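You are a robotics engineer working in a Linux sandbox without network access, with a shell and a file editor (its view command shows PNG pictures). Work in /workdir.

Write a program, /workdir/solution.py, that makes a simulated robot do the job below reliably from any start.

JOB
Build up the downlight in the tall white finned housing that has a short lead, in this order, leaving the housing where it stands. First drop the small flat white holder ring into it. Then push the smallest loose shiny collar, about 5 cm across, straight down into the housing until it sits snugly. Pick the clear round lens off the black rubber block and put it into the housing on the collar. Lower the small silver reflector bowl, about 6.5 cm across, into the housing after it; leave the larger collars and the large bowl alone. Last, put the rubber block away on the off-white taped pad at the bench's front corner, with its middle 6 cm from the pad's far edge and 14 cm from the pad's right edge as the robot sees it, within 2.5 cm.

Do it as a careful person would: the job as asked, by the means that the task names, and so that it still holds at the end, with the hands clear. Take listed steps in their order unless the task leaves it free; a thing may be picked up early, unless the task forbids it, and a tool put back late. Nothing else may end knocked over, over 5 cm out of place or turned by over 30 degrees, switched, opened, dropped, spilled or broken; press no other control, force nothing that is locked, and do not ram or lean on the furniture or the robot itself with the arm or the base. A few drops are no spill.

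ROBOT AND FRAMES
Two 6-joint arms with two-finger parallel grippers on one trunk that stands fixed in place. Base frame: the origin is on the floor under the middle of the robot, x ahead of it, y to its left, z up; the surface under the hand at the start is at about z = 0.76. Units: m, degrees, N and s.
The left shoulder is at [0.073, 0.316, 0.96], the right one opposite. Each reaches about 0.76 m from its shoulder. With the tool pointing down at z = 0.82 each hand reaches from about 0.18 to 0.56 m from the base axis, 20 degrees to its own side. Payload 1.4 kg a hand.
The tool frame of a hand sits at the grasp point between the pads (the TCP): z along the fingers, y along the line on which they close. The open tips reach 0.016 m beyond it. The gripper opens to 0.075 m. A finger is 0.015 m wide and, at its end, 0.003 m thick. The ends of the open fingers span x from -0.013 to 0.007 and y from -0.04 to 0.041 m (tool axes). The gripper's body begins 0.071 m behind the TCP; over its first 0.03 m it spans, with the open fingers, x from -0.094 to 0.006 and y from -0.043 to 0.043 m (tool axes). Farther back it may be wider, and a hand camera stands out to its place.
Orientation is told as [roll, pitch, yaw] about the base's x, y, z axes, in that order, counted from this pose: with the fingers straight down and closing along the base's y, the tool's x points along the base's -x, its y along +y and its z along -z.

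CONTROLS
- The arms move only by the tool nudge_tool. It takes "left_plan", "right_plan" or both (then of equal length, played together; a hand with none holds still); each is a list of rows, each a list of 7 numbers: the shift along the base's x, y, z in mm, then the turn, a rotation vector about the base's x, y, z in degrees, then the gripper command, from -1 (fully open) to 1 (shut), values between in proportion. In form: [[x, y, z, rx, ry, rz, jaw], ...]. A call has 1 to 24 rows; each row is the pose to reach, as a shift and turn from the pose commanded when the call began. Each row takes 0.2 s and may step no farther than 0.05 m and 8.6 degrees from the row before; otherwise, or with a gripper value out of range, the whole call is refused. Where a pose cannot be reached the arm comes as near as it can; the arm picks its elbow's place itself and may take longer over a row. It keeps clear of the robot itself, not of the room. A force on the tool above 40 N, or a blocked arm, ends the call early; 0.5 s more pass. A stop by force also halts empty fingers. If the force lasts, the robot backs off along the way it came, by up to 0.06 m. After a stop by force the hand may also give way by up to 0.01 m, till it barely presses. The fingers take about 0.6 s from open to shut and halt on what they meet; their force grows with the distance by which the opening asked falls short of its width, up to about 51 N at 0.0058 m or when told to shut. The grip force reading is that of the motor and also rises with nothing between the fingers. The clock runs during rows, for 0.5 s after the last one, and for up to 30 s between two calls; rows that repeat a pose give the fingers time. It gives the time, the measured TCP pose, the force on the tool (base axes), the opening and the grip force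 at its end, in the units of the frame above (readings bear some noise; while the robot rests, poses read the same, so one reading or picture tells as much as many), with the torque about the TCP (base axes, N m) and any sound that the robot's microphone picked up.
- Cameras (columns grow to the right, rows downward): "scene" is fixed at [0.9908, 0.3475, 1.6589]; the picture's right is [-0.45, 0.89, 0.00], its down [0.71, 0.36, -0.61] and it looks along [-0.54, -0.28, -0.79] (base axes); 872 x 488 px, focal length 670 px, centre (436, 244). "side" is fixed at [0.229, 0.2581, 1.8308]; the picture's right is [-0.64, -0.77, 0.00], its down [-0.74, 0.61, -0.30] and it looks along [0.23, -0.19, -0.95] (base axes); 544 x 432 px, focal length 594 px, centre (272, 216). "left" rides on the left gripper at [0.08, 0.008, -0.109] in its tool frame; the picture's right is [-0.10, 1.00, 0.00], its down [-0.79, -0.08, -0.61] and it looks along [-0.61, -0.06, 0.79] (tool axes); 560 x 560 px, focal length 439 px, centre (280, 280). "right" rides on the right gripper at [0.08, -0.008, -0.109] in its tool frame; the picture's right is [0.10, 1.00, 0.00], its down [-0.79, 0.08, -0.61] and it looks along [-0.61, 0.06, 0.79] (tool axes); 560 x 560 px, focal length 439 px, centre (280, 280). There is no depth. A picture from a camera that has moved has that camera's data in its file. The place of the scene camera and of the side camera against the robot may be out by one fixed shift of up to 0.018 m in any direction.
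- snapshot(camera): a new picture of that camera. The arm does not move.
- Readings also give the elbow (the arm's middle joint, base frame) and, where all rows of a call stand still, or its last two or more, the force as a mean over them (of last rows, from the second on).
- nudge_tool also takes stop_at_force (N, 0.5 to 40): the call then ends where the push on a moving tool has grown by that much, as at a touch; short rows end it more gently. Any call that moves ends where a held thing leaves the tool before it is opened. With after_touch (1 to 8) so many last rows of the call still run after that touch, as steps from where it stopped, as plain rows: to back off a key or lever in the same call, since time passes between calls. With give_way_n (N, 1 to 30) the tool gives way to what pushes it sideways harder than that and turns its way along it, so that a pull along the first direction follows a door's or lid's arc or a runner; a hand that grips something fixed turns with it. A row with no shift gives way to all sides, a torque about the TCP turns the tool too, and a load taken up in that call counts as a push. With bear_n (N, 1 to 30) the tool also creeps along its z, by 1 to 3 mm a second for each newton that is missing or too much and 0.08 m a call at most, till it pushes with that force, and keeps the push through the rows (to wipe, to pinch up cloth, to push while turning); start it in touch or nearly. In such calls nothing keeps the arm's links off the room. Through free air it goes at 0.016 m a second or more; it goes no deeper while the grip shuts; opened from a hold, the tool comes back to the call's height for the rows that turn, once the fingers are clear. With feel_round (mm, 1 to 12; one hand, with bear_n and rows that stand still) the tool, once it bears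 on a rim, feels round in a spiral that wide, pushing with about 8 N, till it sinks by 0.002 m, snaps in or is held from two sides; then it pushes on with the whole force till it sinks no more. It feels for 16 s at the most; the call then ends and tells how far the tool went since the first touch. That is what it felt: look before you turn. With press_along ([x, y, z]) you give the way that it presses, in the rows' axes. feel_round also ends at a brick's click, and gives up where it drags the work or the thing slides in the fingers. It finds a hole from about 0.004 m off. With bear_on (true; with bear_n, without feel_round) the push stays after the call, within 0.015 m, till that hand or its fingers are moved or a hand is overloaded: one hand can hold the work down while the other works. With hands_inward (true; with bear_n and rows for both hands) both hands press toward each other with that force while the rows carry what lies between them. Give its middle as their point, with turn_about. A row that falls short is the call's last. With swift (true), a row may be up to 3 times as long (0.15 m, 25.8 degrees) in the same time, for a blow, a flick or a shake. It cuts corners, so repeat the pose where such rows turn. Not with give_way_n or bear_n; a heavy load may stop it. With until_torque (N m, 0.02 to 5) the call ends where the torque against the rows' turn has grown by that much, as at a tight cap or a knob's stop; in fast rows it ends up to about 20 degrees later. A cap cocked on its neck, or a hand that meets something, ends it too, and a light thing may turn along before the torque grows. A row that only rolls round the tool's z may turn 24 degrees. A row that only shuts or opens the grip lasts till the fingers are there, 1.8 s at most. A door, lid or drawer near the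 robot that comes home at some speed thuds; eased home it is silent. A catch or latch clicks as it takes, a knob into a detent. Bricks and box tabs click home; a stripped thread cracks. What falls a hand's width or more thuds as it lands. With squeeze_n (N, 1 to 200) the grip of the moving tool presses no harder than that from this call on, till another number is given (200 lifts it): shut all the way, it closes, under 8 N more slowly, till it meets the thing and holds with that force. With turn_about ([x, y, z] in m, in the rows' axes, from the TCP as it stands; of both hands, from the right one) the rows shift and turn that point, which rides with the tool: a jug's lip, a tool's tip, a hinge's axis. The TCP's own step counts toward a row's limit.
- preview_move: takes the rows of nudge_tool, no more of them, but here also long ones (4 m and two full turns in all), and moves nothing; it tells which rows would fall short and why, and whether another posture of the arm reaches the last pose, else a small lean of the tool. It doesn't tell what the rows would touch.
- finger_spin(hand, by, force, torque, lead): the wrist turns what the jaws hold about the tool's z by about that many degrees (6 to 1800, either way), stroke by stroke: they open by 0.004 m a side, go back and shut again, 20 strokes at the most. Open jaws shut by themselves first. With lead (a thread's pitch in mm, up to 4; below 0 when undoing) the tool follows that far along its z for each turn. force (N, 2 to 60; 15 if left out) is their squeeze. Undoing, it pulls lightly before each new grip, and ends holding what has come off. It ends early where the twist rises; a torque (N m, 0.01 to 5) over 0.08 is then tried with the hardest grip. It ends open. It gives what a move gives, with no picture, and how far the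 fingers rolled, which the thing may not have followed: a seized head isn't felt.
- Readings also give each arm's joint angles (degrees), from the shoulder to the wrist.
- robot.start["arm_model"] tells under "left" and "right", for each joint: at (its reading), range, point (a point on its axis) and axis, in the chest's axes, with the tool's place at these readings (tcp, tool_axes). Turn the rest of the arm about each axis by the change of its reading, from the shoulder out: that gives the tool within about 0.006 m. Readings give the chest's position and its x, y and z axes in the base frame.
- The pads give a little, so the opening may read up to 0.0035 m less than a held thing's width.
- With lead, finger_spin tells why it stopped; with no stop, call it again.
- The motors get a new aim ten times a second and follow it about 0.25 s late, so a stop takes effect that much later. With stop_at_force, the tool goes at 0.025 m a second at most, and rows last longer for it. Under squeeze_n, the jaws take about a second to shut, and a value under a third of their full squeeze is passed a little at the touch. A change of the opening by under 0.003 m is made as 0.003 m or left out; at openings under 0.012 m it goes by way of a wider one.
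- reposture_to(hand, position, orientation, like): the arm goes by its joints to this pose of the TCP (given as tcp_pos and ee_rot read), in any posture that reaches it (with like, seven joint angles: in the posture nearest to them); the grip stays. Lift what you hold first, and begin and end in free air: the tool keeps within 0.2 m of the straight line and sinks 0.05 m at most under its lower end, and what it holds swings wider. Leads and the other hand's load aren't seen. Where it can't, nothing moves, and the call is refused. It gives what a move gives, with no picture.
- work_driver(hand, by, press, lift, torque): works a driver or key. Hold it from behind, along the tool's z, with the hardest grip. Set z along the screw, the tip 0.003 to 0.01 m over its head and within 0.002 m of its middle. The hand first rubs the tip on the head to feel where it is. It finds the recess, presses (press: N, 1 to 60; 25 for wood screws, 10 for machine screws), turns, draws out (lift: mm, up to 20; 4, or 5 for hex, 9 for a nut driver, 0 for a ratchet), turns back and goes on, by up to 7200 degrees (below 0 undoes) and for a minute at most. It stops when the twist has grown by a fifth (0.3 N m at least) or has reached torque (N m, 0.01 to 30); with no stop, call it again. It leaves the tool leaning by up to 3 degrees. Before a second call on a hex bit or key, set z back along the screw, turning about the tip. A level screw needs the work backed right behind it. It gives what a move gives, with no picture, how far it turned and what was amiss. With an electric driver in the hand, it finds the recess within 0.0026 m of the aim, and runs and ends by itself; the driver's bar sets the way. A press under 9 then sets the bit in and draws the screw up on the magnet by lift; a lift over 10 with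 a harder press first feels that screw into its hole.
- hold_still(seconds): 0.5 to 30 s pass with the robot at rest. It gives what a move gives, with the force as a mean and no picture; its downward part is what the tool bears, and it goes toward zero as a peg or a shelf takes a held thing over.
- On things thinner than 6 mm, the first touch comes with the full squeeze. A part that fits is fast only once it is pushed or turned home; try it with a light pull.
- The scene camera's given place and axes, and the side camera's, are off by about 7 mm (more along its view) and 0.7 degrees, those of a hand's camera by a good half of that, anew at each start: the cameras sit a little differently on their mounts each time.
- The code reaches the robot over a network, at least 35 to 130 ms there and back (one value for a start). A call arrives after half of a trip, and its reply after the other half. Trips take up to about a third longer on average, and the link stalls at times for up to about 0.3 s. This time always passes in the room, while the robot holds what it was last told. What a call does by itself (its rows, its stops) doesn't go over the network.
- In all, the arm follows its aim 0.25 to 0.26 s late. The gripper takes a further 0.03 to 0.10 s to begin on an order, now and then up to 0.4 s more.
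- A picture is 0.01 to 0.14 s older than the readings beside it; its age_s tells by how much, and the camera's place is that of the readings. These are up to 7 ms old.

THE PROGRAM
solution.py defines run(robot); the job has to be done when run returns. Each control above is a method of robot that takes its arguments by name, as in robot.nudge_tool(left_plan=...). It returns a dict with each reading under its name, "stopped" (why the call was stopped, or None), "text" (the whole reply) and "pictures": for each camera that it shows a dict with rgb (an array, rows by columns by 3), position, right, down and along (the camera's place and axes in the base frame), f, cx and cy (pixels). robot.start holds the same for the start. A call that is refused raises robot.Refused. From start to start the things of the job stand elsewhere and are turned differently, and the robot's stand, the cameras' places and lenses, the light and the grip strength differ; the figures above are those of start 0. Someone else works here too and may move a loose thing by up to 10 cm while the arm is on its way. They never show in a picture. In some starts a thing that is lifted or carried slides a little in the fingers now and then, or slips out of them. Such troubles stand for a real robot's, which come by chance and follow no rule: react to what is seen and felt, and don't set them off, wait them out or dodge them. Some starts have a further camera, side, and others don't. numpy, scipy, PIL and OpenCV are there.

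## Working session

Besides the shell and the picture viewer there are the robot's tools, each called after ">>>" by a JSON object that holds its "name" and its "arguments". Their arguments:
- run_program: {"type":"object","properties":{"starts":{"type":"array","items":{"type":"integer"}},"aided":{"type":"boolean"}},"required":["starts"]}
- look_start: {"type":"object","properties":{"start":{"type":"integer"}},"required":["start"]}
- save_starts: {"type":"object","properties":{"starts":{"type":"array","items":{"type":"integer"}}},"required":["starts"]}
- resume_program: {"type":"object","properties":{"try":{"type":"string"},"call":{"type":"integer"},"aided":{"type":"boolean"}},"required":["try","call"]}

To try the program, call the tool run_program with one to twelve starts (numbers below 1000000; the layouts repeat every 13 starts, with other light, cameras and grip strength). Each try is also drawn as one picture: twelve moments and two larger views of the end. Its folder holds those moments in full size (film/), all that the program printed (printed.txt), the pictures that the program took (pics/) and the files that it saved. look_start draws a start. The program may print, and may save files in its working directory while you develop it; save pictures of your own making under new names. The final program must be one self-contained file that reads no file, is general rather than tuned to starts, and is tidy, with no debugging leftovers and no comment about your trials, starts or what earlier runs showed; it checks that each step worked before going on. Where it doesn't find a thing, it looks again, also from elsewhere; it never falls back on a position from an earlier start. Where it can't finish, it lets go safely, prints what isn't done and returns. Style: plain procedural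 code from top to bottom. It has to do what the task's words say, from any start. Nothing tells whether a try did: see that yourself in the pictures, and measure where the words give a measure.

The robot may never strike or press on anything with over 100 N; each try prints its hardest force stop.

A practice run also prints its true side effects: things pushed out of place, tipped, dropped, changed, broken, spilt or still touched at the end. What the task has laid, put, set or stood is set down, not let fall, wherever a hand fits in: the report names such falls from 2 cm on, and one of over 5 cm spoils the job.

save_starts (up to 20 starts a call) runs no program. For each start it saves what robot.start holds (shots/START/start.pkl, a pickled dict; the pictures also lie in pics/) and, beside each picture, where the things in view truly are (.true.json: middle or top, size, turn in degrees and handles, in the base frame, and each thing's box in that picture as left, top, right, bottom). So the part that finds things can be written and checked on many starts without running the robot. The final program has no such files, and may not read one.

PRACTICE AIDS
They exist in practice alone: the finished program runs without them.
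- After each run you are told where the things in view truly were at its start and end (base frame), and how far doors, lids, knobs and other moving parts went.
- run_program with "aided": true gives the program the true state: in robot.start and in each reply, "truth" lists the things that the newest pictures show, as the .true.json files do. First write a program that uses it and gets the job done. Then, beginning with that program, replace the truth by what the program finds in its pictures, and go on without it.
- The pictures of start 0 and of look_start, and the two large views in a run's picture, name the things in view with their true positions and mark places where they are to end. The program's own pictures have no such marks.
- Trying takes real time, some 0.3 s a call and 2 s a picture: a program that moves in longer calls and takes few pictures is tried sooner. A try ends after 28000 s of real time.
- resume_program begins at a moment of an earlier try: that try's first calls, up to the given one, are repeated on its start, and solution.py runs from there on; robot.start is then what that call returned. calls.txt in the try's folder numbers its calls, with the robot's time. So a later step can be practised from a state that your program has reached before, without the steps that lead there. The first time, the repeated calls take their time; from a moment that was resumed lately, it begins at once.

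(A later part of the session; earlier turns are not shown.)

>>> {"name": "run_program", "arguments": {"starts": [17,25,29,33,135,178,273,1050,1041,1044,279,281], "aided": true}}

```text
start 17: the program ran to its end; ended at 243 s after 258 calls; force stops 0; side effects: none; picture: runs/108_start17/film.png
truly, at the start (base frame, m): holder ring middle [0.552, 0.354, 0.762], turned -3.0 degrees; downlight housing middle [0.626, 0.158, 0.794], turned -125.0 degrees; reflector collar middle [0.41, 0.04, 0.774], turned -90.0 degrees; first housing mouth top [0.626, 0.158, 0.775], turned -117.0 degrees; lens middle [0.39, 0.14, 0.785], turned -90.0 degrees; reflector middle [0.43, 0.24, 0.776], turned -90.0 degrees; rubber block middle [0.39, 0.14, 0.772], turned -90.0 degrees; taped work pad top [0.384, -0.182, 0.762], turned -90.0 degrees; right torque collar middle [0.375, -0.305, 0.971], turned to 60.0 degrees (shut 0.0, open 200.0); electric screwdriver middle [0.376, -0.305, 1.085], turned -60.0 degrees; right driver bit middle [0.374, -0.305, 0.917], turned to -0.0 degrees (shut 0.0, open 360.0); right start lever middle [0.388, -0.326, 1.057], turned to -0.0 degrees (shut 0.0, open 4.0); tissue paper middle [0.314, -0.215, 0.762], its own corners [[0.274, -0.196, 0.762], [0.295, -0.255, 0.762], [0.353, -0.233, 0.762], [0.332, -0.175, 0.762]], 100% lying open; tissue paper middle [0.36, 0.356, 0.762], its own corners [[0.351, 0.353, 0.764], [0.356, 0.347, 0.76], [0.369, 0.358, 0.76], [0.363, 0.365, 0.76]], 100% lying open; large reflector collar middle [0.418, 0.702, 0.78], turned -22.0 degrees; small downlight housing middle [0.541, -0.169, 0.783], turned -90.0 degrees
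truly, at the end (base frame, m): holder ring middle [0.629, 0.156, 0.778], turned -45.0 degrees; downlight housing middle [0.626, 0.157, 0.794], turned -125.0 degrees; reflector collar middle [0.629, 0.156, 0.79], turned -106.0 degrees; first housing mouth top [0.626, 0.157, 0.775], turned -117.0 degrees; lens middle [0.629, 0.156, 0.805], turned -107.0 degrees; reflector middle [0.627, 0.157, 0.812], turned -97.0 degrees; rubber block middle [0.464, -0.202, 0.774], turned -144.0 degrees; taped work pad top [0.384, -0.182, 0.762], turned -90.0 degrees; electric screwdriver middle [0.376, -0.305, 1.085], turned -60.0 degrees; right start lever middle [0.388, -0.326, 1.057], turned to -0.0 degrees (shut 0.0, open 4.0); right torque collar middle [0.375, -0.305, 0.971], turned to 60.0 degrees (shut 0.0, open 200.0); right driver bit middle [0.374, -0.305, 0.917], turned to -0.0 degrees (shut 0.0, open 360.0); tissue paper middle [0.36, 0.356, 0.762], its own corners [[0.351, 0.353, 0.764], [0.356, 0.347, 0.76], [0.369, 0.358, 0.76], [0.363, 0.365, 0.76]], 100% lying open; tissue paper middle [0.314, -0.215, 0.762], its own corners [[0.274, -0.196, 0.762], [0.295, -0.255, 0.762], [0.353, -0.233, 0.762], [0.332, -0.175, 0.762]], 100% lying open
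truly, parts that move: right torque collar turns from 0 (shut) to 200 (open) degrees: 60 at the start, 60 to 60 on the way, 60 at the end; right driver bit turns from 0 (shut) to 360 (open) degrees: -0 at the start, -0 to -0 on the way, -0 at the end; right start lever turns from 0 (shut) to 4 (open) degrees: -0 at the start, -0 to -0 on the way, -0 at the end
ring: stopped (left hand): the held thing left the tool; the commanded pose is now the mea
done
calls 258 pics 73 real 347 s cpu 27

start 25: the program ran to its end; ended at 266 s after 295 calls; force stops 0; side effects: none; picture: runs/108_start25/film.png
truly, at the start (base frame, m): holder ring middle [0.437, 0.376, 0.762], turned 149.0 degrees; downlight housing middle [0.575, 0.148, 0.794], turned 71.0 degrees; reflector collar middle [0.41, 0.09, 0.774], turned -90.0 degrees; first housing mouth top [0.575, 0.148, 0.775], turned 79.0 degrees; reflector middle [0.43, 0.29, 0.776], turned -90.0 degrees; rubber block middle [0.39, 0.19, 0.772], turned -90.0 degrees; taped work pad top [0.384, -0.132, 0.762], turned -90.0 degrees; right driver bit middle [0.375, -0.255, 0.917], turned to -0.0 degrees (shut 0.0, open 360.0); right torque collar middle [0.375, -0.255, 0.971], turned to 60.0 degrees (shut 0.0, open 200.0); tape roll middle [0.499, -0.318, 0.786], turned -90.0 degrees; LED test bulb middle [0.417, -0.451, 0.69], turned 0.0 degrees; right start lever middle [0.388, -0.276, 1.057], turned to -0.0 degrees (shut 0.0, open 4.0); rail light plug middle [0.554, -0.461, 0.701], turned 180.0 degrees; electric screwdriver middle [0.376, -0.255, 1.085], turned -60.0 degrees; tissue paper middle [0.314, -0.165, 0.762], its own corners [[0.274, -0.146, 0.762], [0.295, -0.205, 0.762], [0.353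, -0.183, 0.762], [0.332, -0.125, 0.762]], 100% lying open; test lamp switch middle [0.61, -0.469, 0.703], turned to -11.0 degrees (shut -11.0, open 11.0)
truly, at the end (base frame, m): downlight housing middle [0.575, 0.148, 0.794], turned 72.0 degrees; reflector collar middle [0.572, 0.149, 0.79], turned -102.0 degrees; first housing mouth top [0.575, 0.148, 0.775], turned 80.0 degrees; lens middle [0.575, 0.148, 0.805], turned -106.0 degrees; reflector middle [0.575, 0.147, 0.812], turned -104.0 degrees; rubber block middle [0.45, -0.144, 0.774], turned -135.0 degrees; taped work pad top [0.384, -0.132, 0.762], turned -90.0 degrees; right driver bit middle [0.375, -0.255, 0.917], turned to -0.0 degrees (shut 0.0, open 360.0); right torque collar middle [0.375, -0.255, 0.971], turned to 60.0 degrees (shut 0.0, open 200.0); tape roll middle [0.499, -0.318, 0.786], turned -90.0 degrees; LED test bulb middle [0.417, -0.451, 0.69], turned 0.0 degrees; right start lever middle [0.388, -0.276, 1.057], turned to -0.0 degrees (shut 0.0, open 4.0); rail light plug middle [0.554, -0.461, 0.701], turned 180.0 degrees; electric screwdriver middle [0.376, -0.255, 1.085], turned -60.0 degrees; tissue paper middle [0.314, -0.165, 0.762], its own corners [[0.274, -0.146, 0.762], [0.295, -0.205, 0.762], [0.353, -0.183, 0.762], [0.332, -0.125, 0.762]], 100% lying open; test lamp switch middle [0.61, -0.469, 0.703], turned to -11.0 degrees (shut -11.0, open 11.0)
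truly, parts that move: right driver bit turns from 0 (shut) to 360 (open) degrees: -0 at the start, -0 to -0 on the way, -0 at the end; right torque collar turns from 0 (shut) to 200 (open) degrees: 60 at the start, 60 to 60 on the way, 60 at the end; right start lever turns from 0 (shut) to 4 (open) degrees: -0 at the start, -0 to -0 on the way, -0 at the end; test lamp switch turns from -11 (shut) to 11 (open) degrees: -11 at the start, -11 to -11 on the way, -11 at the end; screwdriver mains switch turns from -11 (shut) to 11 (open) degrees: 11 at the start, 11 to 11 on the way, 11 at the end
ring: the ring sits badly in the fingers
ring: stopped (left hand): the held thing left the tool; the commanded pose is now the mea
done
calls 295 pics 86 real 379 s cpu 29

start 29: the program ran to its end; ended at 235 s after 265 calls; force stops 1, the hardest at 62 N; side effects: none; picture: runs/108_start29/film.png
truly, at the start (base frame, m): holder ring middle [0.587, 0.343, 0.762], turned 147.0 degrees; downlight housing middle [0.467, 0.103, 0.794], turned -89.0 degrees; reflector collar middle [0.36, 0.04, 0.774], turned -90.0 degrees; first housing mouth top [0.467, 0.103, 0.775], turned -81.0 degrees; lens middle [0.34, 0.14, 0.785], turned -90.0 degrees; reflector middle [0.38, 0.24, 0.776], turned -90.0 degrees; rubber block middle [0.34, 0.14, 0.772], turned -90.0 degrees; taped work pad top [0.334, -0.182, 0.762], turned -90.0 degrees; right driver bit middle [0.325, -0.305, 0.917], turned to -0.0 degrees (shut 0.0, open 360.0); tape roll middle [0.449, -0.368, 0.786], turned -90.0 degrees; right torque collar middle [0.325, -0.305, 0.971], turned to 60.0 degrees (shut 0.0, open 200.0); right start lever middle [0.338, -0.326, 1.057], turned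 to -0.0 degrees (shut 0.0, open 4.0); LED test bulb middle [0.367, -0.501, 0.69], turned 0.0 degrees; rail light plug middle [0.504, -0.511, 0.701], turned 180.0 degrees; electric screwdriver middle [0.326, -0.305, 1.085], turned -60.0 degrees; tissue paper middle [0.264, -0.215, 0.762], its own corners [[0.224, -0.196, 0.762], [0.245, -0.255, 0.762], [0.303, -0.233, 0.762], [0.282, -0.175, 0.762]], 100% lying open
truly, at the end (base frame, m): holder ring middle [0.463, 0.102, 0.778], turned -81.0 degrees; downlight housing middle [0.466, 0.101, 0.794], turned -88.0 degrees; reflector collar middle [0.463, 0.103, 0.79], turned -121.0 degrees; first housing mouth top [0.466, 0.101, 0.775], turned -80.0 degrees; lens middle [0.464, 0.102, 0.805], turned -120.0 degrees; reflector middle [0.466, 0.101, 0.812], turned -107.0 degrees; rubber block middle [0.41, -0.198, 0.774], turned -149.0 degrees; taped work pad top [0.334, -0.182, 0.762], turned -90.0 degrees; right driver bit middle [0.325, -0.305, 0.917], turned to -0.0 degrees (shut 0.0, open 360.0); tape roll middle [0.449, -0.368, 0.786], turned -90.0 degrees; right torque collar middle [0.325, -0.305, 0.971], turned to 60.0 degrees (shut 0.0, open 200.0); right start lever middle [0.338, -0.326, 1.057], turned to -0.0 degrees (shut 0.0, open 4.0); LED test bulb middle [0.367, -0.501, 0.69], turned 0.0 degrees; rail light plug middle [0.504, -0.511, 0.701], turned 180.0 degrees; electric screwdriver middle [0.326, -0.305, 1.085], turned -60.0 degrees; tissue paper middle [0.264, -0.215, 0.762], its own corners [[0.224, -0.196, 0.762], [0.245, -0.255, 0.762], [0.303, -0.233, 0.762], [0.282, -0.175, 0.762]], 100% lying open
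truly, parts that move: right driver bit turns from 0 (shut) to 360 (open) degrees: -0 at the start, -0 to -0 on the way, -0 at the end; right torque collar turns from 0 (shut) to 200 (open) degrees: 60 at the start, 60 to 60 on the way, 60 at the end; right start lever turns from 0 (shut) to 4 (open) degrees: -0 at the start, -0 to -0 on the way, -0 at the end
ring: stopped (left hand): the held thing left the tool; the commanded pose is now the mea
ring: stopped (left hand): the force on the tool passed its limit at 62 N (the readings ar
done
calls 265 pics 76 real 343 s cpu 28

start 33: the program ran to its end; ended at 217 s after 256 calls; force stops 0; side effects: none; picture: runs/108_start33/film.png
truly, at the start (base frame, m): holder ring middle [0.6, 0.202, 0.762], turned -92.0 degrees; downlight housing middle [0.597, 0.033, 0.794], turned 115.0 degrees; reflector collar middle [0.41, -0.01, 0.774], turned -90.0 degrees; first housing mouth top [0.597, 0.033, 0.775], turned 123.0 degrees; lens middle [0.39, 0.09, 0.785], turned -90.0 degrees; reflector middle [0.43, 0.19, 0.776], turned -90.0 degrees; rubber block middle [0.39, 0.09, 0.772], turned -90.0 degrees; taped work pad top [0.384, -0.232, 0.762], turned -90.0 degrees; right torque collar middle [0.375, -0.355, 0.971], turned to 60.0 degrees (shut 0.0, open 200.0); electric screwdriver middle [0.376, -0.355, 1.085], turned -60.0 degrees; right driver bit middle [0.374, -0.355, 0.917], turned to -0.0 degrees (shut 0.0, open 360.0); tissue paper middle [0.314, -0.265, 0.762], its own corners [[0.274, -0.246, 0.762], [0.295, -0.305, 0.762], [0.353, -0.283, 0.762], [0.332, -0.225, 0.762]], 100% lying open; right start lever middle [0.388, -0.376, 1.057], turned to -0.0 degrees (shut 0.0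, open 4.0); tissue paper middle [0.36, 0.306, 0.762], its own corners [[0.351, 0.303, 0.764], [0.356, 0.297, 0.76], [0.369, 0.308, 0.76], [0.363, 0.315, 0.76]], 100% lying open; large reflector collar middle [0.418, 0.652, 0.78], turned -22.0 degrees; small downlight housing middle [0.541, -0.219, 0.783], turned -90.0 degrees
truly, at the end (base frame, m): holder ring middle [0.599, 0.033, 0.778], turned -88.0 degrees; downlight housing middle [0.597, 0.033, 0.794], turned 115.0 degrees; reflector collar middle [0.599, 0.033, 0.79], turned -115.0 degrees; first housing mouth top [0.597, 0.033, 0.775], turned 123.0 degrees; lens middle [0.598, 0.036, 0.805], turned -113.0 degrees; reflector middle [0.597, 0.033, 0.812], turned -95.0 degrees; rubber block middle [0.449, -0.244, 0.774], turned -84.0 degrees; taped work pad top [0.384, -0.232, 0.762], turned -90.0 degrees; electric screwdriver middle [0.376, -0.355, 1.085], turned -60.0 degrees; right start lever middle [0.388, -0.376, 1.057], turned to -0.0 degrees (shut 0.0, open 4.0); right torque collar middle [0.375, -0.355, 0.971], turned to 60.0 degrees (shut 0.0, open 200.0); right driver bit middle [0.374, -0.355, 0.917], turned to -0.0 degrees (shut 0.0, open 360.0); tissue paper middle [0.314, -0.265, 0.762], its own corners [[0.274, -0.246, 0.762], [0.295, -0.305, 0.762], [0.353, -0.283, 0.762], [0.332, -0.225, 0.762]], 100% lying open; tissue paper middle [0.36, 0.306, 0.762], its own corners [[0.351, 0.303, 0.764], [0.356, 0.297, 0.76], [0.369, 0.308, 0.76], [0.363, 0.315, 0.76]], 100% lying open
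truly, parts that move: right torque collar turns from 0 (shut) to 200 (open) degrees: 60 at the start, 60 to 60 on the way, 60 at the end; right driver bit turns from 0 (shut) to 360 (open) degrees: -0 at the start, -0 to -0 on the way, -0 at the end; right start lever turns from 0 (shut) to 4 (open) degrees: -0 at the start, -0 to -0 on the way, -0 at the end; first housing right screw turns from 1800 (shut) to 0 (open) degrees: -0 at the start, -0 to -0 on the way, -0 at the end
done
calls 256 pics 78 real 324 s cpu 25

start 135: the program ran to its end; ended at 246 s after 262 calls; force stops 0; side effects: none; picture: runs/108_start135/film.png
truly, at the start (base frame, m): holder ring middle [0.516, 0.435, 0.762], turned -82.0 degrees; downlight housing middle [0.598, 0.131, 0.794], turned -64.0 degrees; reflector collar middle [0.41, 0.09, 0.774], turned -90.0 degrees; first housing mouth top [0.598, 0.131, 0.775], turned -56.0 degrees; lens middle [0.39, 0.19, 0.785], turned -90.0 degrees; reflector middle [0.43, 0.29, 0.776], turned -90.0 degrees; rubber block middle [0.39, 0.19, 0.772], turned -90.0 degrees; taped work pad top [0.384, -0.132, 0.762], turned -90.0 degrees; right driver bit middle [0.375, -0.255, 0.917], turned to -0.0 degrees (shut 0.0, open 360.0); right torque collar middle [0.375, -0.255, 0.971], turned to 60.0 degrees (shut 0.0, open 200.0); tape roll middle [0.499, -0.318, 0.786], turned -90.0 degrees; LED test bulb middle [0.417, -0.451, 0.69], turned 0.0 degrees; right start lever middle [0.388, -0.276, 1.057], turned to -0.0 degrees (shut 0.0, open 4.0); rail light plug middle [0.554, -0.461, 0.701], turned 180.0 degrees; electric screwdriver middle [0.376, -0.255, 1.085], turned -60.0 degrees; tissue paper middle [0.314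, -0.165, 0.762], its own corners [[0.274, -0.146, 0.762], [0.295, -0.205, 0.762], [0.353, -0.183, 0.762], [0.332, -0.125, 0.762]], 100% lying open
truly, at the end (base frame, m): downlight housing middle [0.598, 0.132, 0.794], turned -64.0 degrees; reflector collar middle [0.6, 0.133, 0.79], turned -107.0 degrees; first housing mouth top [0.598, 0.132, 0.775], turned -56.0 degrees; lens middle [0.6, 0.133, 0.805], turned -106.0 degrees; reflector middle [0.597, 0.132, 0.812], turned -106.0 degrees; rubber block middle [0.457, -0.148, 0.774], turned -138.0 degrees; taped work pad top [0.384, -0.132, 0.762], turned -90.0 degrees; right driver bit middle [0.375, -0.255, 0.917], turned to -0.0 degrees (shut 0.0, open 360.0); right torque collar middle [0.375, -0.255, 0.971], turned to 60.0 degrees (shut 0.0, open 200.0); tape roll middle [0.499, -0.318, 0.786], turned -90.0 degrees; LED test bulb middle [0.417, -0.451, 0.69], turned 0.0 degrees; right start lever middle [0.388, -0.276, 1.057], turned to -0.0 degrees (shut 0.0, open 4.0); rail light plug middle [0.554, -0.461, 0.701], turned 180.0 degrees; electric screwdriver middle [0.376, -0.255, 1.085], turned -60.0 degrees; tissue paper middle [0.314, -0.165, 0.762], its own corners [[0.274, -0.146, 0.762], [0.295, -0.205, 0.762], [0.353, -0.183, 0.762], [0.332, -0.125, 0.762]], 100% lying open; test lamp switch middle [0.61, -0.469, 0.703], turned to -11.0 degrees (shut -11.0, open 11.0)
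truly, parts that move: right driver bit turns from 0 (shut) to 360 (open) degrees: -0 at the start, -0 to -0 on the way, -0 at the end; right torque collar turns from 0 (shut) to 200 (open) degrees: 60 at the start, 60 to 60 on the way, 60 at the end; right start lever turns from 0 (shut) to 4 (open) degrees: -0 at the start, -0 to -0 on the way, -0 at the end; test lamp switch turns from -11 (shut) to 11 (open) degrees: -11 at the start, -11 to -11 on the way, -11 at the end
ring: stopped (left hand): the held thing left the tool; the commanded pose is now the mea
done
calls 262 pics 70 real 336 s cpu 23

start 178: the program ran to its end; ended at 213 s after 244 calls; force stops 0; side effects: none; picture: runs/108_start178/film.png
truly, at the start (base frame, m): holder ring middle [0.62, 0.364, 0.762], turned 21.0 degrees; downlight housing middle [0.62, 0.203, 0.794], turned -34.0 degrees; reflector collar middle [0.41, 0.09, 0.774], turned -90.0 degrees; first housing mouth top [0.62, 0.203, 0.775], turned -26.0 degrees; lens middle [0.39, 0.19, 0.785], turned -90.0 degrees; reflector middle [0.43, 0.29, 0.776], turned -90.0 degrees; rubber block middle [0.39, 0.19, 0.772], turned -90.0 degrees; taped work pad top [0.384, -0.132, 0.762], turned -90.0 degrees; right driver bit middle [0.375, -0.255, 0.917], turned to -0.0 degrees (shut 0.0, open 360.0); right torque collar middle [0.375, -0.255, 0.971], turned to 60.0 degrees (shut 0.0, open 200.0); tape roll middle [0.499, -0.318, 0.786], turned -90.0 degrees; LED test bulb middle [0.417, -0.451, 0.69], turned 0.0 degrees; right start lever middle [0.388, -0.276, 1.057], turned to -0.0 degrees (shut 0.0, open 4.0); rail light plug middle [0.554, -0.461, 0.701], turned 180.0 degrees; electric screwdriver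 middle [0.376, -0.255, 1.085], turned -60.0 degrees; tissue paper middle [0.314, -0.165, 0.762], its own corners [[0.274, -0.146, 0.762], [0.295, -0.205, 0.762], [0.353, -0.183, 0.762], [0.332, -0.125, 0.762]], 100% lying open
truly, at the end (base frame, m): holder ring middle [0.621, 0.203, 0.778], turned -5.0 degrees; downlight housing middle [0.619, 0.204, 0.794], turned -38.0 degrees; reflector collar middle [0.622, 0.203, 0.79], turned -104.0 degrees; first housing mouth top [0.619, 0.204, 0.775], turned -30.0 degrees; lens middle [0.621, 0.204, 0.805], turned -104.0 degrees; reflector middle [0.619, 0.204, 0.812], turned -99.0 degrees; rubber block middle [0.456, -0.144, 0.774], turned -138.0 degrees; taped work pad top [0.384, -0.132, 0.762], turned -90.0 degrees; right driver bit middle [0.375, -0.255, 0.917], turned to -0.0 degrees (shut 0.0, open 360.0); right torque collar middle [0.375, -0.255, 0.971], turned to 60.0 degrees (shut 0.0, open 200.0); tape roll middle [0.499, -0.318, 0.786], turned -90.0 degrees; LED test bulb middle [0.417, -0.451, 0.69], turned 0.0 degrees; right start lever middle [0.388, -0.276, 1.057], turned to -0.0 degrees (shut 0.0, open 4.0); rail light plug middle [0.554, -0.461, 0.701], turned 180.0 degrees; electric screwdriver middle [0.376, -0.255, 1.085], turned -60.0 degrees; tissue paper middle [0.314, -0.165, 0.762], its own corners [[0.274, -0.146, 0.762], [0.295, -0.205, 0.762], [0.353, -0.183, 0.762], [0.332, -0.125, 0.762]], 100% lying open
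truly, parts that move: right driver bit turns from 0 (shut) to 360 (open) degrees: -0 at the start, -0 to -0 on the way, -0 at the end; right torque collar turns from 0 (shut) to 200 (open) degrees: 60 at the start, 60 to 60 on the way, 60 at the end; right start lever turns from 0 (shut) to 4 (open) degrees: -0 at the start, -0 to -0 on the way, -0 at the end
done
calls 244 pics 71 real 315 s cpu 23

start 273: the program ran to its end; ended at 221 s after 252 calls; force stops 0; side effects: none; picture: runs/108_start273/film.png
truly, at the start (base frame, m): holder ring middle [0.568, 0.358, 0.762], turned 149.0 degrees; downlight housing middle [0.655, 0.204, 0.794], turned -23.0 degrees; reflector collar middle [0.46, 0.14, 0.774], turned -90.0 degrees; first housing mouth top [0.655, 0.204, 0.775], turned -15.0 degrees; lens middle [0.44, 0.24, 0.785], turned -90.0 degrees; reflector middle [0.48, 0.34, 0.776], turned -90.0 degrees; rubber block middle [0.44, 0.24, 0.772], turned -90.0 degrees; taped work pad top [0.434, -0.082, 0.762], turned -90.0 degrees; right driver bit middle [0.425, -0.205, 0.917], turned to -0.0 degrees (shut 0.0, open 360.0); right torque collar middle [0.425, -0.205, 0.971], turned to 60.0 degrees (shut 0.0, open 200.0); tape roll middle [0.549, -0.268, 0.786], turned -90.0 degrees; right start lever middle [0.438, -0.226, 1.057], turned to -0.0 degrees (shut 0.0, open 4.0); tissue paper middle [0.364, -0.115, 0.762], its own corners [[0.324, -0.096, 0.762], [0.345, -0.155, 0.762], [0.403, -0.133, 0.762], [0.382, -0.075, 0.762]], 100% lying open; LED test bulb middle [0.467, -0.401, 0.69], turned 0.0 degrees; electric screwdriver middle [0.426, -0.205, 1.085], turned -60.0 degrees; rail light plug middle [0.604, -0.411, 0.701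], turned 180.0 degrees
truly, at the end (base frame, m): holder ring middle [0.654, 0.201, 0.778], turned 140.0 degrees; downlight housing middle [0.652, 0.202, 0.794], turned -16.0 degrees; reflector collar middle [0.657, 0.201, 0.79], turned -92.0 degrees; first housing mouth top [0.652, 0.202, 0.775], turned -8.0 degrees; lens middle [0.656, 0.2, 0.805], turned -92.0 degrees; reflector middle [0.653, 0.202, 0.812], turned -104.0 degrees; rubber block middle [0.507, -0.098, 0.774], turned -132.0 degrees; taped work pad top [0.434, -0.082, 0.762], turned -90.0 degrees; right driver bit middle [0.425, -0.205, 0.917], turned to -0.0 degrees (shut 0.0, open 360.0); right torque collar middle [0.425, -0.205, 0.971], turned to 60.0 degrees (shut 0.0, open 200.0); tape roll middle [0.549, -0.268, 0.786], turned -90.0 degrees; right start lever middle [0.438, -0.226, 1.057], turned to -0.0 degrees (shut 0.0, open 4.0); tissue paper middle [0.364, -0.115, 0.762], its own corners [[0.324, -0.096, 0.762], [0.345, -0.155, 0.762], [0.403, -0.133, 0.762], [0.382, -0.075, 0.762]], 100% lying open; LED test bulb middle [0.467, -0.401, 0.69], turned 0.0 degrees; electric screwdriver middle [0.426, -0.205, 1.085], turned -60.0 degrees; rail light plug middle [0.604, -0.411, 0.701], turned 180.0 degrees
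truly, parts that move: right driver bit turns from 0 (shut) to 360 (open) degrees: -0 at the start, -0 to -0 on the way, -0 at the end; right torque collar turns from 0 (shut) to 200 (open) degrees: 60 at the start, 60 to 60 on the way, 60 at the end; right start lever turns from 0 (shut) to 4 (open) degrees: -0 at the start, -0 to -0 on the way, -0 at the end; first housing left screw turns from 1800 (shut) to 0 (open) degrees: -0 at the start, -0 to -0 on the way, -0 at the end
done
calls 252 pics 75 real 332 s cpu 26

start 1050: the program ran to its end; ended at 220 s after 250 calls; force stops 0; side effects: none; picture: runs/108_start1050/film.png
truly, at the start (base frame, m): holder ring middle [0.58, 0.275, 0.762], turned 167.0 degrees; downlight housing middle [0.516, 0.05, 0.794], turned 4.0 degrees; reflector collar middle [0.41, -0.01, 0.774], turned -90.0 degrees; first housing mouth top [0.516, 0.05, 0.775], turned 12.0 degrees; lens middle [0.39, 0.09, 0.785], turned -90.0 degrees; reflector middle [0.43, 0.19, 0.776], turned -90.0 degrees; rubber block middle [0.39, 0.09, 0.772], turned -90.0 degrees; taped work pad top [0.384, -0.232, 0.762], turned -90.0 degrees; right torque collar middle [0.375, -0.355, 0.971], turned to 60.0 degrees (shut 0.0, open 200.0); electric screwdriver middle [0.376, -0.355, 1.085], turned -60.0 degrees; right driver bit middle [0.374, -0.355, 0.917], turned to -0.0 degrees (shut 0.0, open 360.0); tissue paper middle [0.314, -0.265, 0.762], its own corners [[0.274, -0.246, 0.762], [0.295, -0.305, 0.762], [0.353, -0.283, 0.762], [0.332, -0.225, 0.762]], 100% lying open; right start lever middle [0.388, -0.376, 1.057], turned to -0.0 degrees (shut 0.0, open 4.0); tissue paper middle [0.36, 0.306, 0.762], its own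 corners [[0.351, 0.303, 0.764], [0.356, 0.297, 0.76], [0.369, 0.308, 0.76], [0.363, 0.315, 0.76]], 100% lying open; large reflector collar middle [0.418, 0.652, 0.78], turned -22.0 degrees; lead connector middle [0.502, -0.036, 0.763], turned -27.0 degrees
truly, at the end (base frame, m): holder ring middle [0.515, 0.049, 0.778], turned 141.0 degrees; downlight housing middle [0.516, 0.05, 0.794], turned 3.0 degrees; reflector collar middle [0.515, 0.049, 0.79], turned -118.0 degrees; first housing mouth top [0.516, 0.05, 0.775], turned 11.0 degrees; lens middle [0.516, 0.05, 0.805], turned -117.0 degrees; reflector middle [0.516, 0.05, 0.812], turned -101.0 degrees; rubber block middle [0.451, -0.258, 0.774], turned -87.0 degrees; taped work pad top [0.384, -0.232, 0.762], turned -90.0 degrees; electric screwdriver middle [0.376, -0.355, 1.085], turned -60.0 degrees; right start lever middle [0.388, -0.376, 1.057], turned to -0.0 degrees (shut 0.0, open 4.0); right torque collar middle [0.375, -0.355, 0.971], turned to 60.0 degrees (shut 0.0, open 200.0); right driver bit middle [0.374, -0.355, 0.917], turned to -0.0 degrees (shut 0.0, open 360.0); tissue paper middle [0.314, -0.265, 0.762], its own corners [[0.274, -0.246, 0.762], [0.295, -0.305, 0.762], [0.353, -0.283, 0.762], [0.332, -0.225, 0.762]], 100% lying open; tissue paper middle [0.36, 0.306, 0.762], its own corners [[0.351, 0.303, 0.764], [0.356, 0.297, 0.76], [0.369, 0.308, 0.76], [0.363, 0.315, 0.76]], 100% lying open
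truly, parts that move: right torque collar turns from 0 (shut) to 200 (open) degrees: 60 at the start, 60 to 60 on the way, 60 at the end; right driver bit turns from 0 (shut) to 360 (open) degrees: -0 at the start, -0 to -0 on the way, -0 at the end; right start lever turns from 0 (shut) to 4 (open) degrees: -0 at the start, -0 to -0 on the way, -0 at the end; first housing left screw turns from 1800 (shut) to 0 (open) degrees: -0 at the start, -0 to -0 on the way, -0 at the end
done
calls 250 pics 71 real 314 s cpu 24

start 1041: the program ran to its end; ended at 220 s after 239 calls; force stops 0; side effects: none; picture: runs/108_start1041/film.png
truly, at the start (base frame, m): holder ring middle [0.569, 0.35, 0.762], turned 107.0 degrees; downlight housing middle [0.547, 0.088, 0.794], turned -76.0 degrees; reflector collar middle [0.36, 0.04, 0.774], turned -90.0 degrees; first housing mouth top [0.547, 0.088, 0.775], turned -68.0 degrees; lens middle [0.34, 0.14, 0.785], turned -90.0 degrees; reflector middle [0.38, 0.24, 0.776], turned -90.0 degrees; rubber block middle [0.34, 0.14, 0.772], turned -90.0 degrees; taped work pad top [0.334, -0.182, 0.762], turned -90.0 degrees; right torque collar middle [0.325, -0.305, 0.971], turned to 60.0 degrees (shut 0.0, open 200.0); electric screwdriver middle [0.326, -0.305, 1.085], turned -60.0 degrees; right driver bit middle [0.324, -0.305, 0.917], turned to -0.0 degrees (shut 0.0, open 360.0); right start lever middle [0.338, -0.326, 1.057], turned to -0.0 degrees (shut 0.0, open 4.0); tissue paper middle [0.264, -0.215, 0.762], its own corners [[0.224, -0.196, 0.762], [0.245, -0.255, 0.762], [0.303, -0.233, 0.762], [0.282, -0.175, 0.762]], 100% lying open; tissue paper middle [0.31, 0.356, 0.762], its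 own corners [[0.301, 0.353, 0.764], [0.306, 0.347, 0.76], [0.319, 0.358, 0.76], [0.313, 0.365, 0.76]], 100% lying open; small downlight housing middle [0.491, -0.169, 0.783], turned -90.0 degrees; lead connector middle [0.46, 0.086, 0.763], turned -106.0 degrees
truly, at the end (base frame, m): downlight housing middle [0.547, 0.088, 0.794], turned -76.0 degrees; reflector collar middle [0.547, 0.089, 0.79], turned -115.0 degrees; first housing mouth top [0.547, 0.088, 0.775], turned -68.0 degrees; lens middle [0.548, 0.09, 0.805], turned -114.0 degrees; reflector middle [0.547, 0.088, 0.812], turned -101.0 degrees; rubber block middle [0.406, -0.192, 0.774], turned -145.0 degrees; taped work pad top [0.334, -0.182, 0.762], turned -90.0 degrees; electric screwdriver middle [0.326, -0.305, 1.085], turned -60.0 degrees; right start lever middle [0.338, -0.326, 1.057], turned to -0.0 degrees (shut 0.0, open 4.0); right torque collar middle [0.325, -0.305, 0.971], turned to 60.0 degrees (shut 0.0, open 200.0); right driver bit middle [0.324, -0.305, 0.917], turned to -0.0 degrees (shut 0.0, open 360.0); tissue paper middle [0.264, -0.215, 0.762], its own corners [[0.224, -0.196, 0.762], [0.245, -0.255, 0.762], [0.303, -0.233, 0.762], [0.282, -0.175, 0.762]], 100% lying open; tissue paper middle [0.31, 0.356, 0.762], its own corners [[0.301, 0.353, 0.764], [0.306, 0.347, 0.76], [0.319, 0.358, 0.76], [0.313, 0.365, 0.76]], 100% lying open; small downlight housing middle [0.491, -0.169, 0.783], turned -90.0 degrees; tape roll middle [0.449, -0.369, 0.786], turned -90.0 degrees
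truly, parts that move: right torque collar turns from 0 (shut) to 200 (open) degrees: 60 at the start, 60 to 60 on the way, 60 at the end; right driver bit turns from 0 (shut) to 360 (open) degrees: -0 at the start, -0 to -0 on the way, -0 at the end; right start lever turns from 0 (shut) to 4 (open) degrees: -0 at the start, -0 to -0 on the way, -0 at the end
done
calls 239 pics 68 real 314 s cpu 23

start 1044: the program ran to its end; ended at 218 s after 231 calls; force stops 0; side effects: none; picture: runs/108_start1044/film.png
truly, at the start (base frame, m): holder ring middle [0.552, 0.354, 0.762], turned -3.0 degrees; downlight housing middle [0.626, 0.158, 0.794], turned -125.0 degrees; reflector collar middle [0.41, 0.04, 0.774], turned -90.0 degrees; first housing mouth top [0.626, 0.158, 0.775], turned -117.0 degrees; lens middle [0.39, 0.14, 0.785], turned -90.0 degrees; reflector middle [0.43, 0.24, 0.776], turned -90.0 degrees; rubber block middle [0.39, 0.14, 0.772], turned -90.0 degrees; taped work pad top [0.384, -0.182, 0.762], turned -90.0 degrees; right driver bit middle [0.375, -0.305, 0.917], turned to -0.0 degrees (shut 0.0, open 360.0); right torque collar middle [0.375, -0.305, 0.971], turned to 60.0 degrees (shut 0.0, open 200.0); tape roll middle [0.499, -0.368, 0.786], turned -90.0 degrees; right start lever middle [0.388, -0.326, 1.057], turned to -0.0 degrees (shut 0.0, open 4.0); LED test bulb middle [0.417, -0.501, 0.69], turned 0.0 degrees; tissue paper middle [0.314, -0.215, 0.762], its own corners [[0.274, -0.196, 0.762], [0.295, -0.255, 0.762], [0.353, -0.233, 0.762], [0.332, -0.175, 0.762]], 100% lying open; electric screwdriver middle [0.376, -0.305, 1.085], turned -60.0 degrees; rail light plug middle [0.554, -0.511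, 0.701], turned 180.0 degrees
truly, at the end (base frame, m): holder ring middle [0.626, 0.156, 0.778], turned -26.0 degrees; downlight housing middle [0.626, 0.157, 0.794], turned -126.0 degrees; reflector collar middle [0.626, 0.157, 0.79], turned -108.0 degrees; first housing mouth top [0.626, 0.157, 0.775], turned -118.0 degrees; lens middle [0.626, 0.157, 0.805], turned -107.0 degrees; reflector middle [0.626, 0.157, 0.812], turned -96.0 degrees; rubber block middle [0.46, -0.201, 0.774], turned -144.0 degrees; taped work pad top [0.384, -0.182, 0.762], turned -90.0 degrees; right driver bit middle [0.375, -0.305, 0.917], turned to -0.0 degrees (shut 0.0, open 360.0); right torque collar middle [0.375, -0.305, 0.971], turned to 60.0 degrees (shut 0.0, open 200.0); tape roll middle [0.499, -0.368, 0.786], turned -90.0 degrees; right start lever middle [0.388, -0.326, 1.057], turned to -0.0 degrees (shut 0.0, open 4.0); LED test bulb middle [0.417, -0.501, 0.69], turned 0.0 degrees; tissue paper middle [0.314, -0.215, 0.762], its own corners [[0.274, -0.196, 0.762], [0.295, -0.255, 0.762], [0.353, -0.233, 0.762], [0.332, -0.175, 0.762]], 100% lying open; electric screwdriver middle [0.376, -0.305, 1.085], turned -60.0 degrees; rail light plug middle [0.554, -0.511, 0.701], turned 180.0 degrees
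truly, parts that move: right driver bit turns from 0 (shut) to 360 (open) degrees: -0 at the start, -0 to -0 on the way, -0 at the end; right torque collar turns from 0 (shut) to 200 (open) degrees: 60 at the start, 60 to 60 on the way, 60 at the end; right start lever turns from 0 (shut) to 4 (open) degrees: -0 at the start, -0 to -0 on the way, -0 at the end
done
calls 231 pics 67 real 311 s cpu 24

start 279: the program ran to its end; ended at 228 s after 243 calls; force stops 0; side effects: none; picture: runs/108_start279/film.png
truly, at the start (base frame, m): holder ring middle [0.515, 0.127, 0.762], turned 3.0 degrees; downlight housing middle [0.593, 0.011, 0.794], turned -10.0 degrees; reflector collar middle [0.41, -0.06, 0.774], turned -90.0 degrees; first housing mouth top [0.593, 0.011, 0.775], turned -2.0 degrees; lens middle [0.39, 0.04, 0.785], turned -90.0 degrees; reflector middle [0.43, 0.14, 0.776], turned -90.0 degrees; rubber block middle [0.39, 0.04, 0.772], turned -90.0 degrees; taped work pad top [0.384, -0.282, 0.762], turned -90.0 degrees; right torque collar middle [0.375, -0.405, 0.971], turned to 60.0 degrees (shut 0.0, open 200.0); electric screwdriver middle [0.376, -0.405, 1.085], turned -60.0 degrees; right driver bit middle [0.374, -0.405, 0.917], turned to -0.0 degrees (shut 0.0, open 360.0); tissue paper middle [0.313, -0.315, 0.762], its own corners [[0.274, -0.296, 0.762], [0.295, -0.355, 0.762], [0.353, -0.333, 0.762], [0.332, -0.275, 0.762]], 100% lying open; large reflector collar middle [0.418, 0.602, 0.78], turned -22.0 degrees; tissue paper middle [0.36, 0.256, 0.762], its own corners [[0.351, 0.253, 0.764], [0.356, 0.247, 0.76], [0.369, 0.258, 0.76], [0.363, 0.265, 0.76]], 100% lying open; small downlight housing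 middle [0.541, -0.269, 0.783], turned -90.0 degrees; lead connector middle [0.559, -0.069, 0.763], turned -40.0 degrees
truly, at the end (base frame, m): holder ring middle [0.592, 0.01, 0.778], turned -9.0 degrees; downlight housing middle [0.593, 0.011, 0.794], turned -11.0 degrees; reflector collar middle [0.594, 0.011, 0.79], turned -122.0 degrees; first housing mouth top [0.593, 0.011, 0.775], turned -3.0 degrees; lens middle [0.596, 0.011, 0.805], turned -122.0 degrees; reflector middle [0.593, 0.011, 0.812], turned -96.0 degrees; rubber block middle [0.453, -0.304, 0.774], turned -90.0 degrees; taped work pad top [0.384, -0.282, 0.762], turned -90.0 degrees; electric screwdriver middle [0.376, -0.405, 1.085], turned -60.0 degrees; right torque collar middle [0.375, -0.405, 0.971], turned to 60.0 degrees (shut 0.0, open 200.0); right driver bit middle [0.374, -0.405, 0.917], turned to -0.0 degrees (shut 0.0, open 360.0); tissue paper middle [0.36, 0.256, 0.762], its own corners [[0.351, 0.253, 0.764], [0.356, 0.247, 0.76], [0.369, 0.258, 0.76], [0.363, 0.265, 0.76]], 100% lying open; tissue paper middle [0.313, -0.315, 0.762], its own corners [[0.274, -0.296, 0.762], [0.295, -0.355, 0.762], [0.353, -0.333, 0.762], [0.332, -0.275, 0.762]], 100% lying open; large reflector collar middle [0.418, 0.602, 0.78], turned -22.0 degrees
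truly, parts that move: right torque collar turns from 0 (shut) to 200 (open) degrees: 60 at the start, 60 to 60 on the way, 60 at the end; right driver bit turns from 0 (shut) to 360 (open) degrees: -0 at the start, -0 to -0 on the way, -0 at the end; first housing left screw turns from 1800 (shut) to 0 (open) degrees: -0 at the start, -0 to -0 on the way, -0 at the end
done
calls 243 pics 73 real 326 s cpu 24

start 281: the program ran to its end; ended at 276 s after 297 calls; force stops 0; side effects: none; picture: runs/108_start281/film.png
truly, at the start (base frame, m): holder ring middle [0.593, 0.202, 0.762], turned 20.0 degrees; downlight housing middle [0.572, 0.058, 0.794], turned 121.0 degrees; reflector collar middle [0.41, -0.01, 0.774], turned -90.0 degrees; first housing mouth top [0.572, 0.058, 0.775], turned 129.0 degrees; lens middle [0.39, 0.09, 0.785], turned -90.0 degrees; reflector middle [0.43, 0.19, 0.776], turned -90.0 degrees; rubber block middle [0.39, 0.09, 0.772], turned -90.0 degrees; taped work pad top [0.384, -0.232, 0.762], turned -90.0 degrees; right torque collar middle [0.375, -0.355, 0.971], turned to 60.0 degrees (shut 0.0, open 200.0); electric screwdriver middle [0.376, -0.355, 1.085], turned -60.0 degrees; right driver bit middle [0.374, -0.355, 0.917], turned to -0.0 degrees (shut 0.0, open 360.0); tissue paper middle [0.314, -0.265, 0.762], its own corners [[0.274, -0.246, 0.762], [0.295, -0.305, 0.762], [0.353, -0.283, 0.762], [0.332, -0.225, 0.762]], 100% lying open; right start lever middle [0.388, -0.376, 1.057], turned to -0.0 degrees (shut 0.0, open 4.0); tissue paper middle [0.36, 0.306, 0.762], its own corners [[0.351, 0.303, 0.764], [0.356, 0.297, 0.76], [0.369, 0.308, 0.76], [0.363, 0.315, 0.76]], 100% lying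 open; large reflector collar middle [0.418, 0.652, 0.78], turned -22.0 degrees; small downlight housing middle [0.541, -0.219, 0.783], turned -90.0 degrees
truly, at the end (base frame, m): holder ring middle [0.572, 0.058, 0.778], turned 5.0 degrees; downlight housing middle [0.572, 0.058, 0.794], turned 121.0 degrees; reflector collar middle [0.572, 0.058, 0.79], turned -117.0 degrees; first housing mouth top [0.572, 0.058, 0.775], turned 129.0 degrees; lens middle [0.575, 0.059, 0.805], turned -117.0 degrees; reflector middle [0.571, 0.058, 0.812], turned -97.0 degrees; rubber block middle [0.447, -0.25, 0.774], turned -84.0 degrees; taped work pad top [0.384, -0.232, 0.762], turned -90.0 degrees; electric screwdriver middle [0.376, -0.355, 1.085], turned -60.0 degrees; right start lever middle [0.388, -0.376, 1.057], turned to -0.0 degrees (shut 0.0, open 4.0); right torque collar middle [0.375, -0.355, 0.971], turned to 60.0 degrees (shut 0.0, open 200.0); right driver bit middle [0.374, -0.355, 0.917], turned to -0.0 degrees (shut 0.0, open 360.0); tissue paper middle [0.314, -0.265, 0.762], its own corners [[0.274, -0.246, 0.762], [0.295, -0.305, 0.762], [0.353, -0.283, 0.762], [0.332, -0.225, 0.762]], 100% lying open; tissue paper middle [0.36, 0.306, 0.762], its own corners [[0.351, 0.303, 0.764], [0.356, 0.297, 0.76], [0.369, 0.308, 0.76], [0.363, 0.315, 0.76]], 100% lying open
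truly, parts that move: right torque collar turns from 0 (shut) to 200 (open) degrees: 60 at the start, 60 to 60 on the way, 60 at the end; right driver bit turns from 0 (shut) to 360 (open) degrees: -0 at the start, -0 to -0 on the way, -0 at the end; right start lever turns from 0 (shut) to 4 (open) degrees: -0 at the start, -0 to -0 on the way, -0 at the end
reflector: the fingers missed the reflector
done
calls 297 pics 85 real 374 s cpu 26
```

```bash
cd /workdir; grep -n "STOPPED" runs/108_start29/dbg.txt | cut -c1-120; awk '/> take/{c++} c>=1{print}' runs/108_start29/dbg.txt | grep -v "^ *\[.*\] \(sightings\|locate\)" | sed 's/  */ /g' | cut -c1-175 | sed -n 1,75p
```

```text
30:  STOPPED reposture_to stopped (left hand): the held thing left the tool; the commanded pose is now the measured one 
52:  STOPPED reposture_to stopped (left hand): the force on the tool passed its limit at 62 N (the readings are from aft
> take ['ring', 23] t=9.2 call=14
 . 15 gap>52.0 tip [529. 340.1 903.6] F [-2.5 1.1 0.2] gap 52.0/0 H [467 103 794] t0
 . 16 move<travel tip [586.2 348.3 871.7] F [-8.9 -0.8 0.4] gap 52.0/0 H [467 103 794] t0
 . 17 move<travel tip [587.6 347.5 805.6] F [4.6 0.7 1.5] gap 52.0/0 H [467 103 794] t0
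 [2] confirm ring [588. 346. 771.9] d [-0.1 -2.2 0.7] tilt [ 1.5 -1.1] q 1.00 err [1. 3. 8.9]
 . 19 move<take tip [586.1 346. 781.9] F [2.1 0.7 2. ] gap 52.0/0 H [467 103 794] t0
 [3] confirm ring [587. 344.1 771.5] d [-0.1 -0.5 -0.4] tilt [-0.2 -0.2] q 0.99 err [-0. 1.1 8.5]
 . 21 move<take tip [587.3 345. 768.5] F [4.7 0.7 1.6] gap 52.0/0 H [467 103 794] t0
 . 22 gap>0.0 tip [587.2 344.6 767.1] F [-1.7 -0.2 2.6] gap 37.1/12 H [467 103 794] t0
 . 23 move<take tip [582.8 345.5 782.7] F [ 6.3 0.1 -2.7] gap 37.1/12 H [467 103 794] t0 rin-H [117 240] bot 773 t1
 [4] see_load ring [582.6 345.7 789.4] d [-0. 0.6 2.3] tilt [0. 1.6] q 0.81 err [-1.4 2.7 12.4]
> put_in ['ring'] t=17.8 call=24
> line_up [0.0025] t=17.8 call=24
 . 25 move<rise tip [581. 345.3 804.1] F [-8.5 -1.4 -1.3] gap 37.1/12 H [467 103 794] t0 rin-H [115 239] bot 795 t1
 . 26 travel<skim tip [547. 274.7 802.9] F [ 1.9 0.1 -1.1] gap 37.1/12 H [467 103 794] t0 rin-H [ 81 171] bot 795 t1
 . 27 move<travel tip [514. 204.6 802.3] F [ 4.4 -1.3 -1.2] gap 37.1/12 H [467 103 794] t0 rin-H [ 48 103] bot 794 t2
 . 28 move<rise tip [512.9 202.8 850.5] F [-1.9 0.1 -3.1] gap 37.1/12 H [467 103 794] t0 rin-H [ 48 103] bot 842 t2
 STOPPED reposture_to stopped (left hand): the held thing left the tool; the commanded pose is now the measured one 
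 . 29 travel<skim tip [487.5 149.8 850.2] F [-0.5 -0.9 -1.8] gap 26.2/0 H [467 103 794] t0 rin-H [32 45] bot 760 t180
< raised line_up RuntimeError('stopped (left hand): the held thing left the tool; the commanded pose is now the measured one')
< raised put_in RuntimeError('stopped (left hand): the held thing left the tool; the commanded pose is now the measured one')
ring: stopped (left hand): the held thing left the tool; the commanded pose is now the measured one
> let_go [] t=22.6 call=29
 . 32 move<rise tip [487.1 150.1 874.1] F [ 4.7 -1.4 -0.3] gap 0.0/40 H [467 103 794] t0 rin-H [32 45] bot 760 t180
 . 33 gap>75.0 tip [487.5 150.1 875.2] F [ 1. -0.1 -1.6] gap 75.0/0 H [467 103 794] t0 rin-H [32 45] bot 760 t180
> look_inside ['ring'] t=28.2 call=33
 . 34 travel<look_at tip [501.8 122.5 895.9] F [-7.3 2.7 -2.4] gap 75.0/0 H [467 103 794] t0 rin-H [32 45] bot 760 t180
 . 35 move<travel tip [518.9 94.5 917.3] F [ 4.3 -0.7 2. ] gap 75.0/0 H [467 103 794] t0 rin-H [32 45] bot 760 t180
 [5] look_inside housing [468.7 93.8 838.2] d [ 2. -5. 6.6] tilt [-1.4 0.5] q 0.89 err [ 1.7 -9.2 11.2]
 [6] look_inside ring [470.2 94.2 779.6] d [ 2. 1.6 -9.6] tilt [-0.6 -0.2] q 0.28 err [-28.8 -53.8 16.6]
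< tip [518.9 94.5 917.3] gap 75.0 F [ 4.3 -0.7 2. ] None
> locate ['ring'] t=30.3 call=36
 . 39 travel<look_at tip [491.2 125.4 915.3] F [-2. -0.2 0.1] gap 75.0/0 H [467 103 794] t0 rin-H [32 45] bot 760 t180
 . 40 move<travel tip [465. 158.5 911.2] F [ 1.8 -0.5 0.3] gap 75.0/0 H [467 103 794] t0 rin-H [32 45] bot 760 t180
 [7] confirm ring [495.4 139.8 768.1] d [-2.6 0.8 5.1] tilt [-0.3 0.1] q 0.87 err [-3.6 -8.2 5.1]
> take ['ring', 23] t=34.5 call=41
 . 42 gap>52.0 tip [464.6 159.1 908.7] F [-0.8 -0.7 -0.8] gap 51.0/0 H [467 103 794] t0 rin-H [32 45] bot 760 t180
 . 43 travel<take tip [480.3 150.4 891.5] F [10.2 -3.5 1.7] gap 51.0/0 H [467 103 794] t0 rin-H [32 45] bot 760 t180
 . 44 move<travel tip [495. 141.1 875.3] F [-9.3 -0.8 -2.2] gap 51.0/0 H [467 103 794] t0 rin-H [32 45] bot 760 t180
 STOPPED reposture_to stopped (left hand): the force on the tool passed its limit at 62 N (the readings are from after the stop); the commanded pose is now the measured one 
 . 45 move<travel tip [500.9 142.2 829. ] F [2.2 0.6 1. ] gap 51.0/0 H [467 103 794] t0 rin-H [32 45] bot 760 t180
< raised take RuntimeError('stopped (left hand): the force on the tool passed its limit at 62 N (the readings are from after the stop); the commanded pose is now the measured 
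ring: stopped (left hand): the force on the tool passed its limit at 62 N (the readings are from after the stop); the commanded pose is now the measured one
> let_go [] t=40.9 call=45
 . 47 move<rise tip [502.6 142.6 875.7] F [10. -1. 1.] gap 51.0/0 H [467 103 794] t0 rin-H [32 45] bot 760 t180
 . 48 gap>75.0 tip [501.3 142.1 875.8] F [ 2.7 -0.4 -1.3] gap 75.0/0 H [467 103 794] t0 rin-H [32 45] bot 760 t180
> look_inside ['ring'] t=44.8 call=48
 . 49 move<travel tip [519. 96.1 916.6] F [10.6 -2.2 1.5] gap 75.0/0 H [467 103 794] t0 rin-H [32 45] bot 760 t180
 [8] look_inside housing [467.7 92.4 839. ] d [ 1.1 -6.3 7.5] tilt [-1.1 0.6] q 0.88 err [ 0.7 -10.6 12. ]
 [9] look_inside ring [468.3 89.3 792. ] d [ 1.1 -2.2 2. ] tilt [ 0.1 -0.2] q 0.30 err [-30.7 -58.7 29. ]
< tip [519. 96.1 916.6] gap 75.0 F [10.6 -2.2 1.5] None
> locate ['ring'] t=46.8 call=50
 . 53 travel<look_at tip [492.2 126.4 914.6] F [-9.4 1.3 -2.4] gap 75.0/0 H [467 103 794] t0 rin-H [32 45] bot 760 t180
 . 54 move<travel tip [464. 158.4 909.7] F [-6.7 2.3 -2.3] gap 75.0/0 H [467 103 794] t0 rin-H [32 45] bot 760 t180
 [10] confirm ring [495. 140.6 768. ] d [-3. 0.1 5. ] tilt [-0.2 0.3] q 0.85 err [-4. -7.4 5. ]
> take ['ring', 23] t=51.0 call=55
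 . 56 gap>52.0 tip [463.7 159.3 910.1] F [0.9 0. 0.3] gap 51.0/0 H [467 103 794] t0 rin-H [32 45] bot 760 t180
 . 57 travel<take tip [480.5 150.2 893.1] F [ 9. -2.9 1.3] gap 51.0/0 H [467 103 794] t0 rin-H [32 45] bot 760 t180
 . 58 move<travel tip [495.5 141.2 875.4] F [-6.3 -0.2 -2.6] gap 51.0/0 H [467 103 794] t0 rin-H [32 45] bot 760 t180
 . 59 move<travel tip [502.1 141. 825.4] F [ 7.5 2.5 10.3] gap 50.9/0 H [467 103 794] t0 rin-H [32 45] bot 760 t180
 [11] confirm ring [493.3 148. 764.9] d [-2.6 6.9 -3.1] tilt [0.3 3.2] q 0.74 err [-5.7 -0. 1.9]
 . 61 move<take tip [498.6 151.9 782. ] F [1.6 0.7 0. ] gap 51.0/0 H [467 103 794] t0 rin-H [32 45] bot 760 t180
 . 62 trim<settle tip [501.6 151.9 773. ] F [-2.2 -0.1 0.8] gap 51.0/0 H [467 103 794] t0 rin-H [32 45] bot 760 t180
 . 63 trim<settle tip [499.5 151.7 774.9] F [ 3.1 0.5 -2.1] gap 51.0/0 H [467 103 794] t0 rin-H [32 45] bot 760 t180
 [12] confirm ring [497. 148.5 766.2] d [-0.5 0.9 1.7] tilt [0.3 0.2] q 0.93 err [-2. 0.5 3.2]
 . 65 move<take tip [498. 147.3 763.2] F [ 2.5 -0.3 1.3] gap 51.0/0 H [467 103 794] t0 rin-H [32 45] bot 760 t180
 . 66 gap>0.0 tip [497.2 147.5 761.8] F [-2.5 0.2 3.1] gap 36.8/13 H [467 103 794] t0 rin-H [32 44] bot 760 t180
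 . 67 move<take tip [494.8 148.2 776.8] F [ 7.2 0.1 -3.5] gap 36.8/14 H [466 101 796] t3 rin-H [31 47] bot 772 t177
 [13] see_load ring [495.3 149. 781.1] d [ 0.4 -0.1 -0.1] tilt [2.4 0.1] q 0.86 err [-1.7 1. 5.1]
> put_in ['ring'] t=64.2 call=68
> line_up [0.0025] t=64.2 call=68
 . 69 move<rise tip [496.4 147.9 853.6] F [ 5.1 0. -0.7] gap 37.0/13 H [466 101 794] t0 rin-H [33 47] bot 835 t143
 . 70 travel<skim tip [482.8 122.6 854.2] F [-0.5 0.3 0.3] gap 37.0/13 H [466 101 794] t0 rin-H [18 26] bot 828 t132
 . 71 move<travel tip [465.3 98.9 856.1] F [-0.4 0.3 0.3] gap 36.8/13 H [466 101 794] t0 rin-H [0 7] bot 827 t124
 [14] see_load ring [466.1 97.7 856.5] d [-0.4 -0.7 -3.4] tilt [ 9.3 17.9] q 0.42 err [ 0.1 -10.3 26.5]
```

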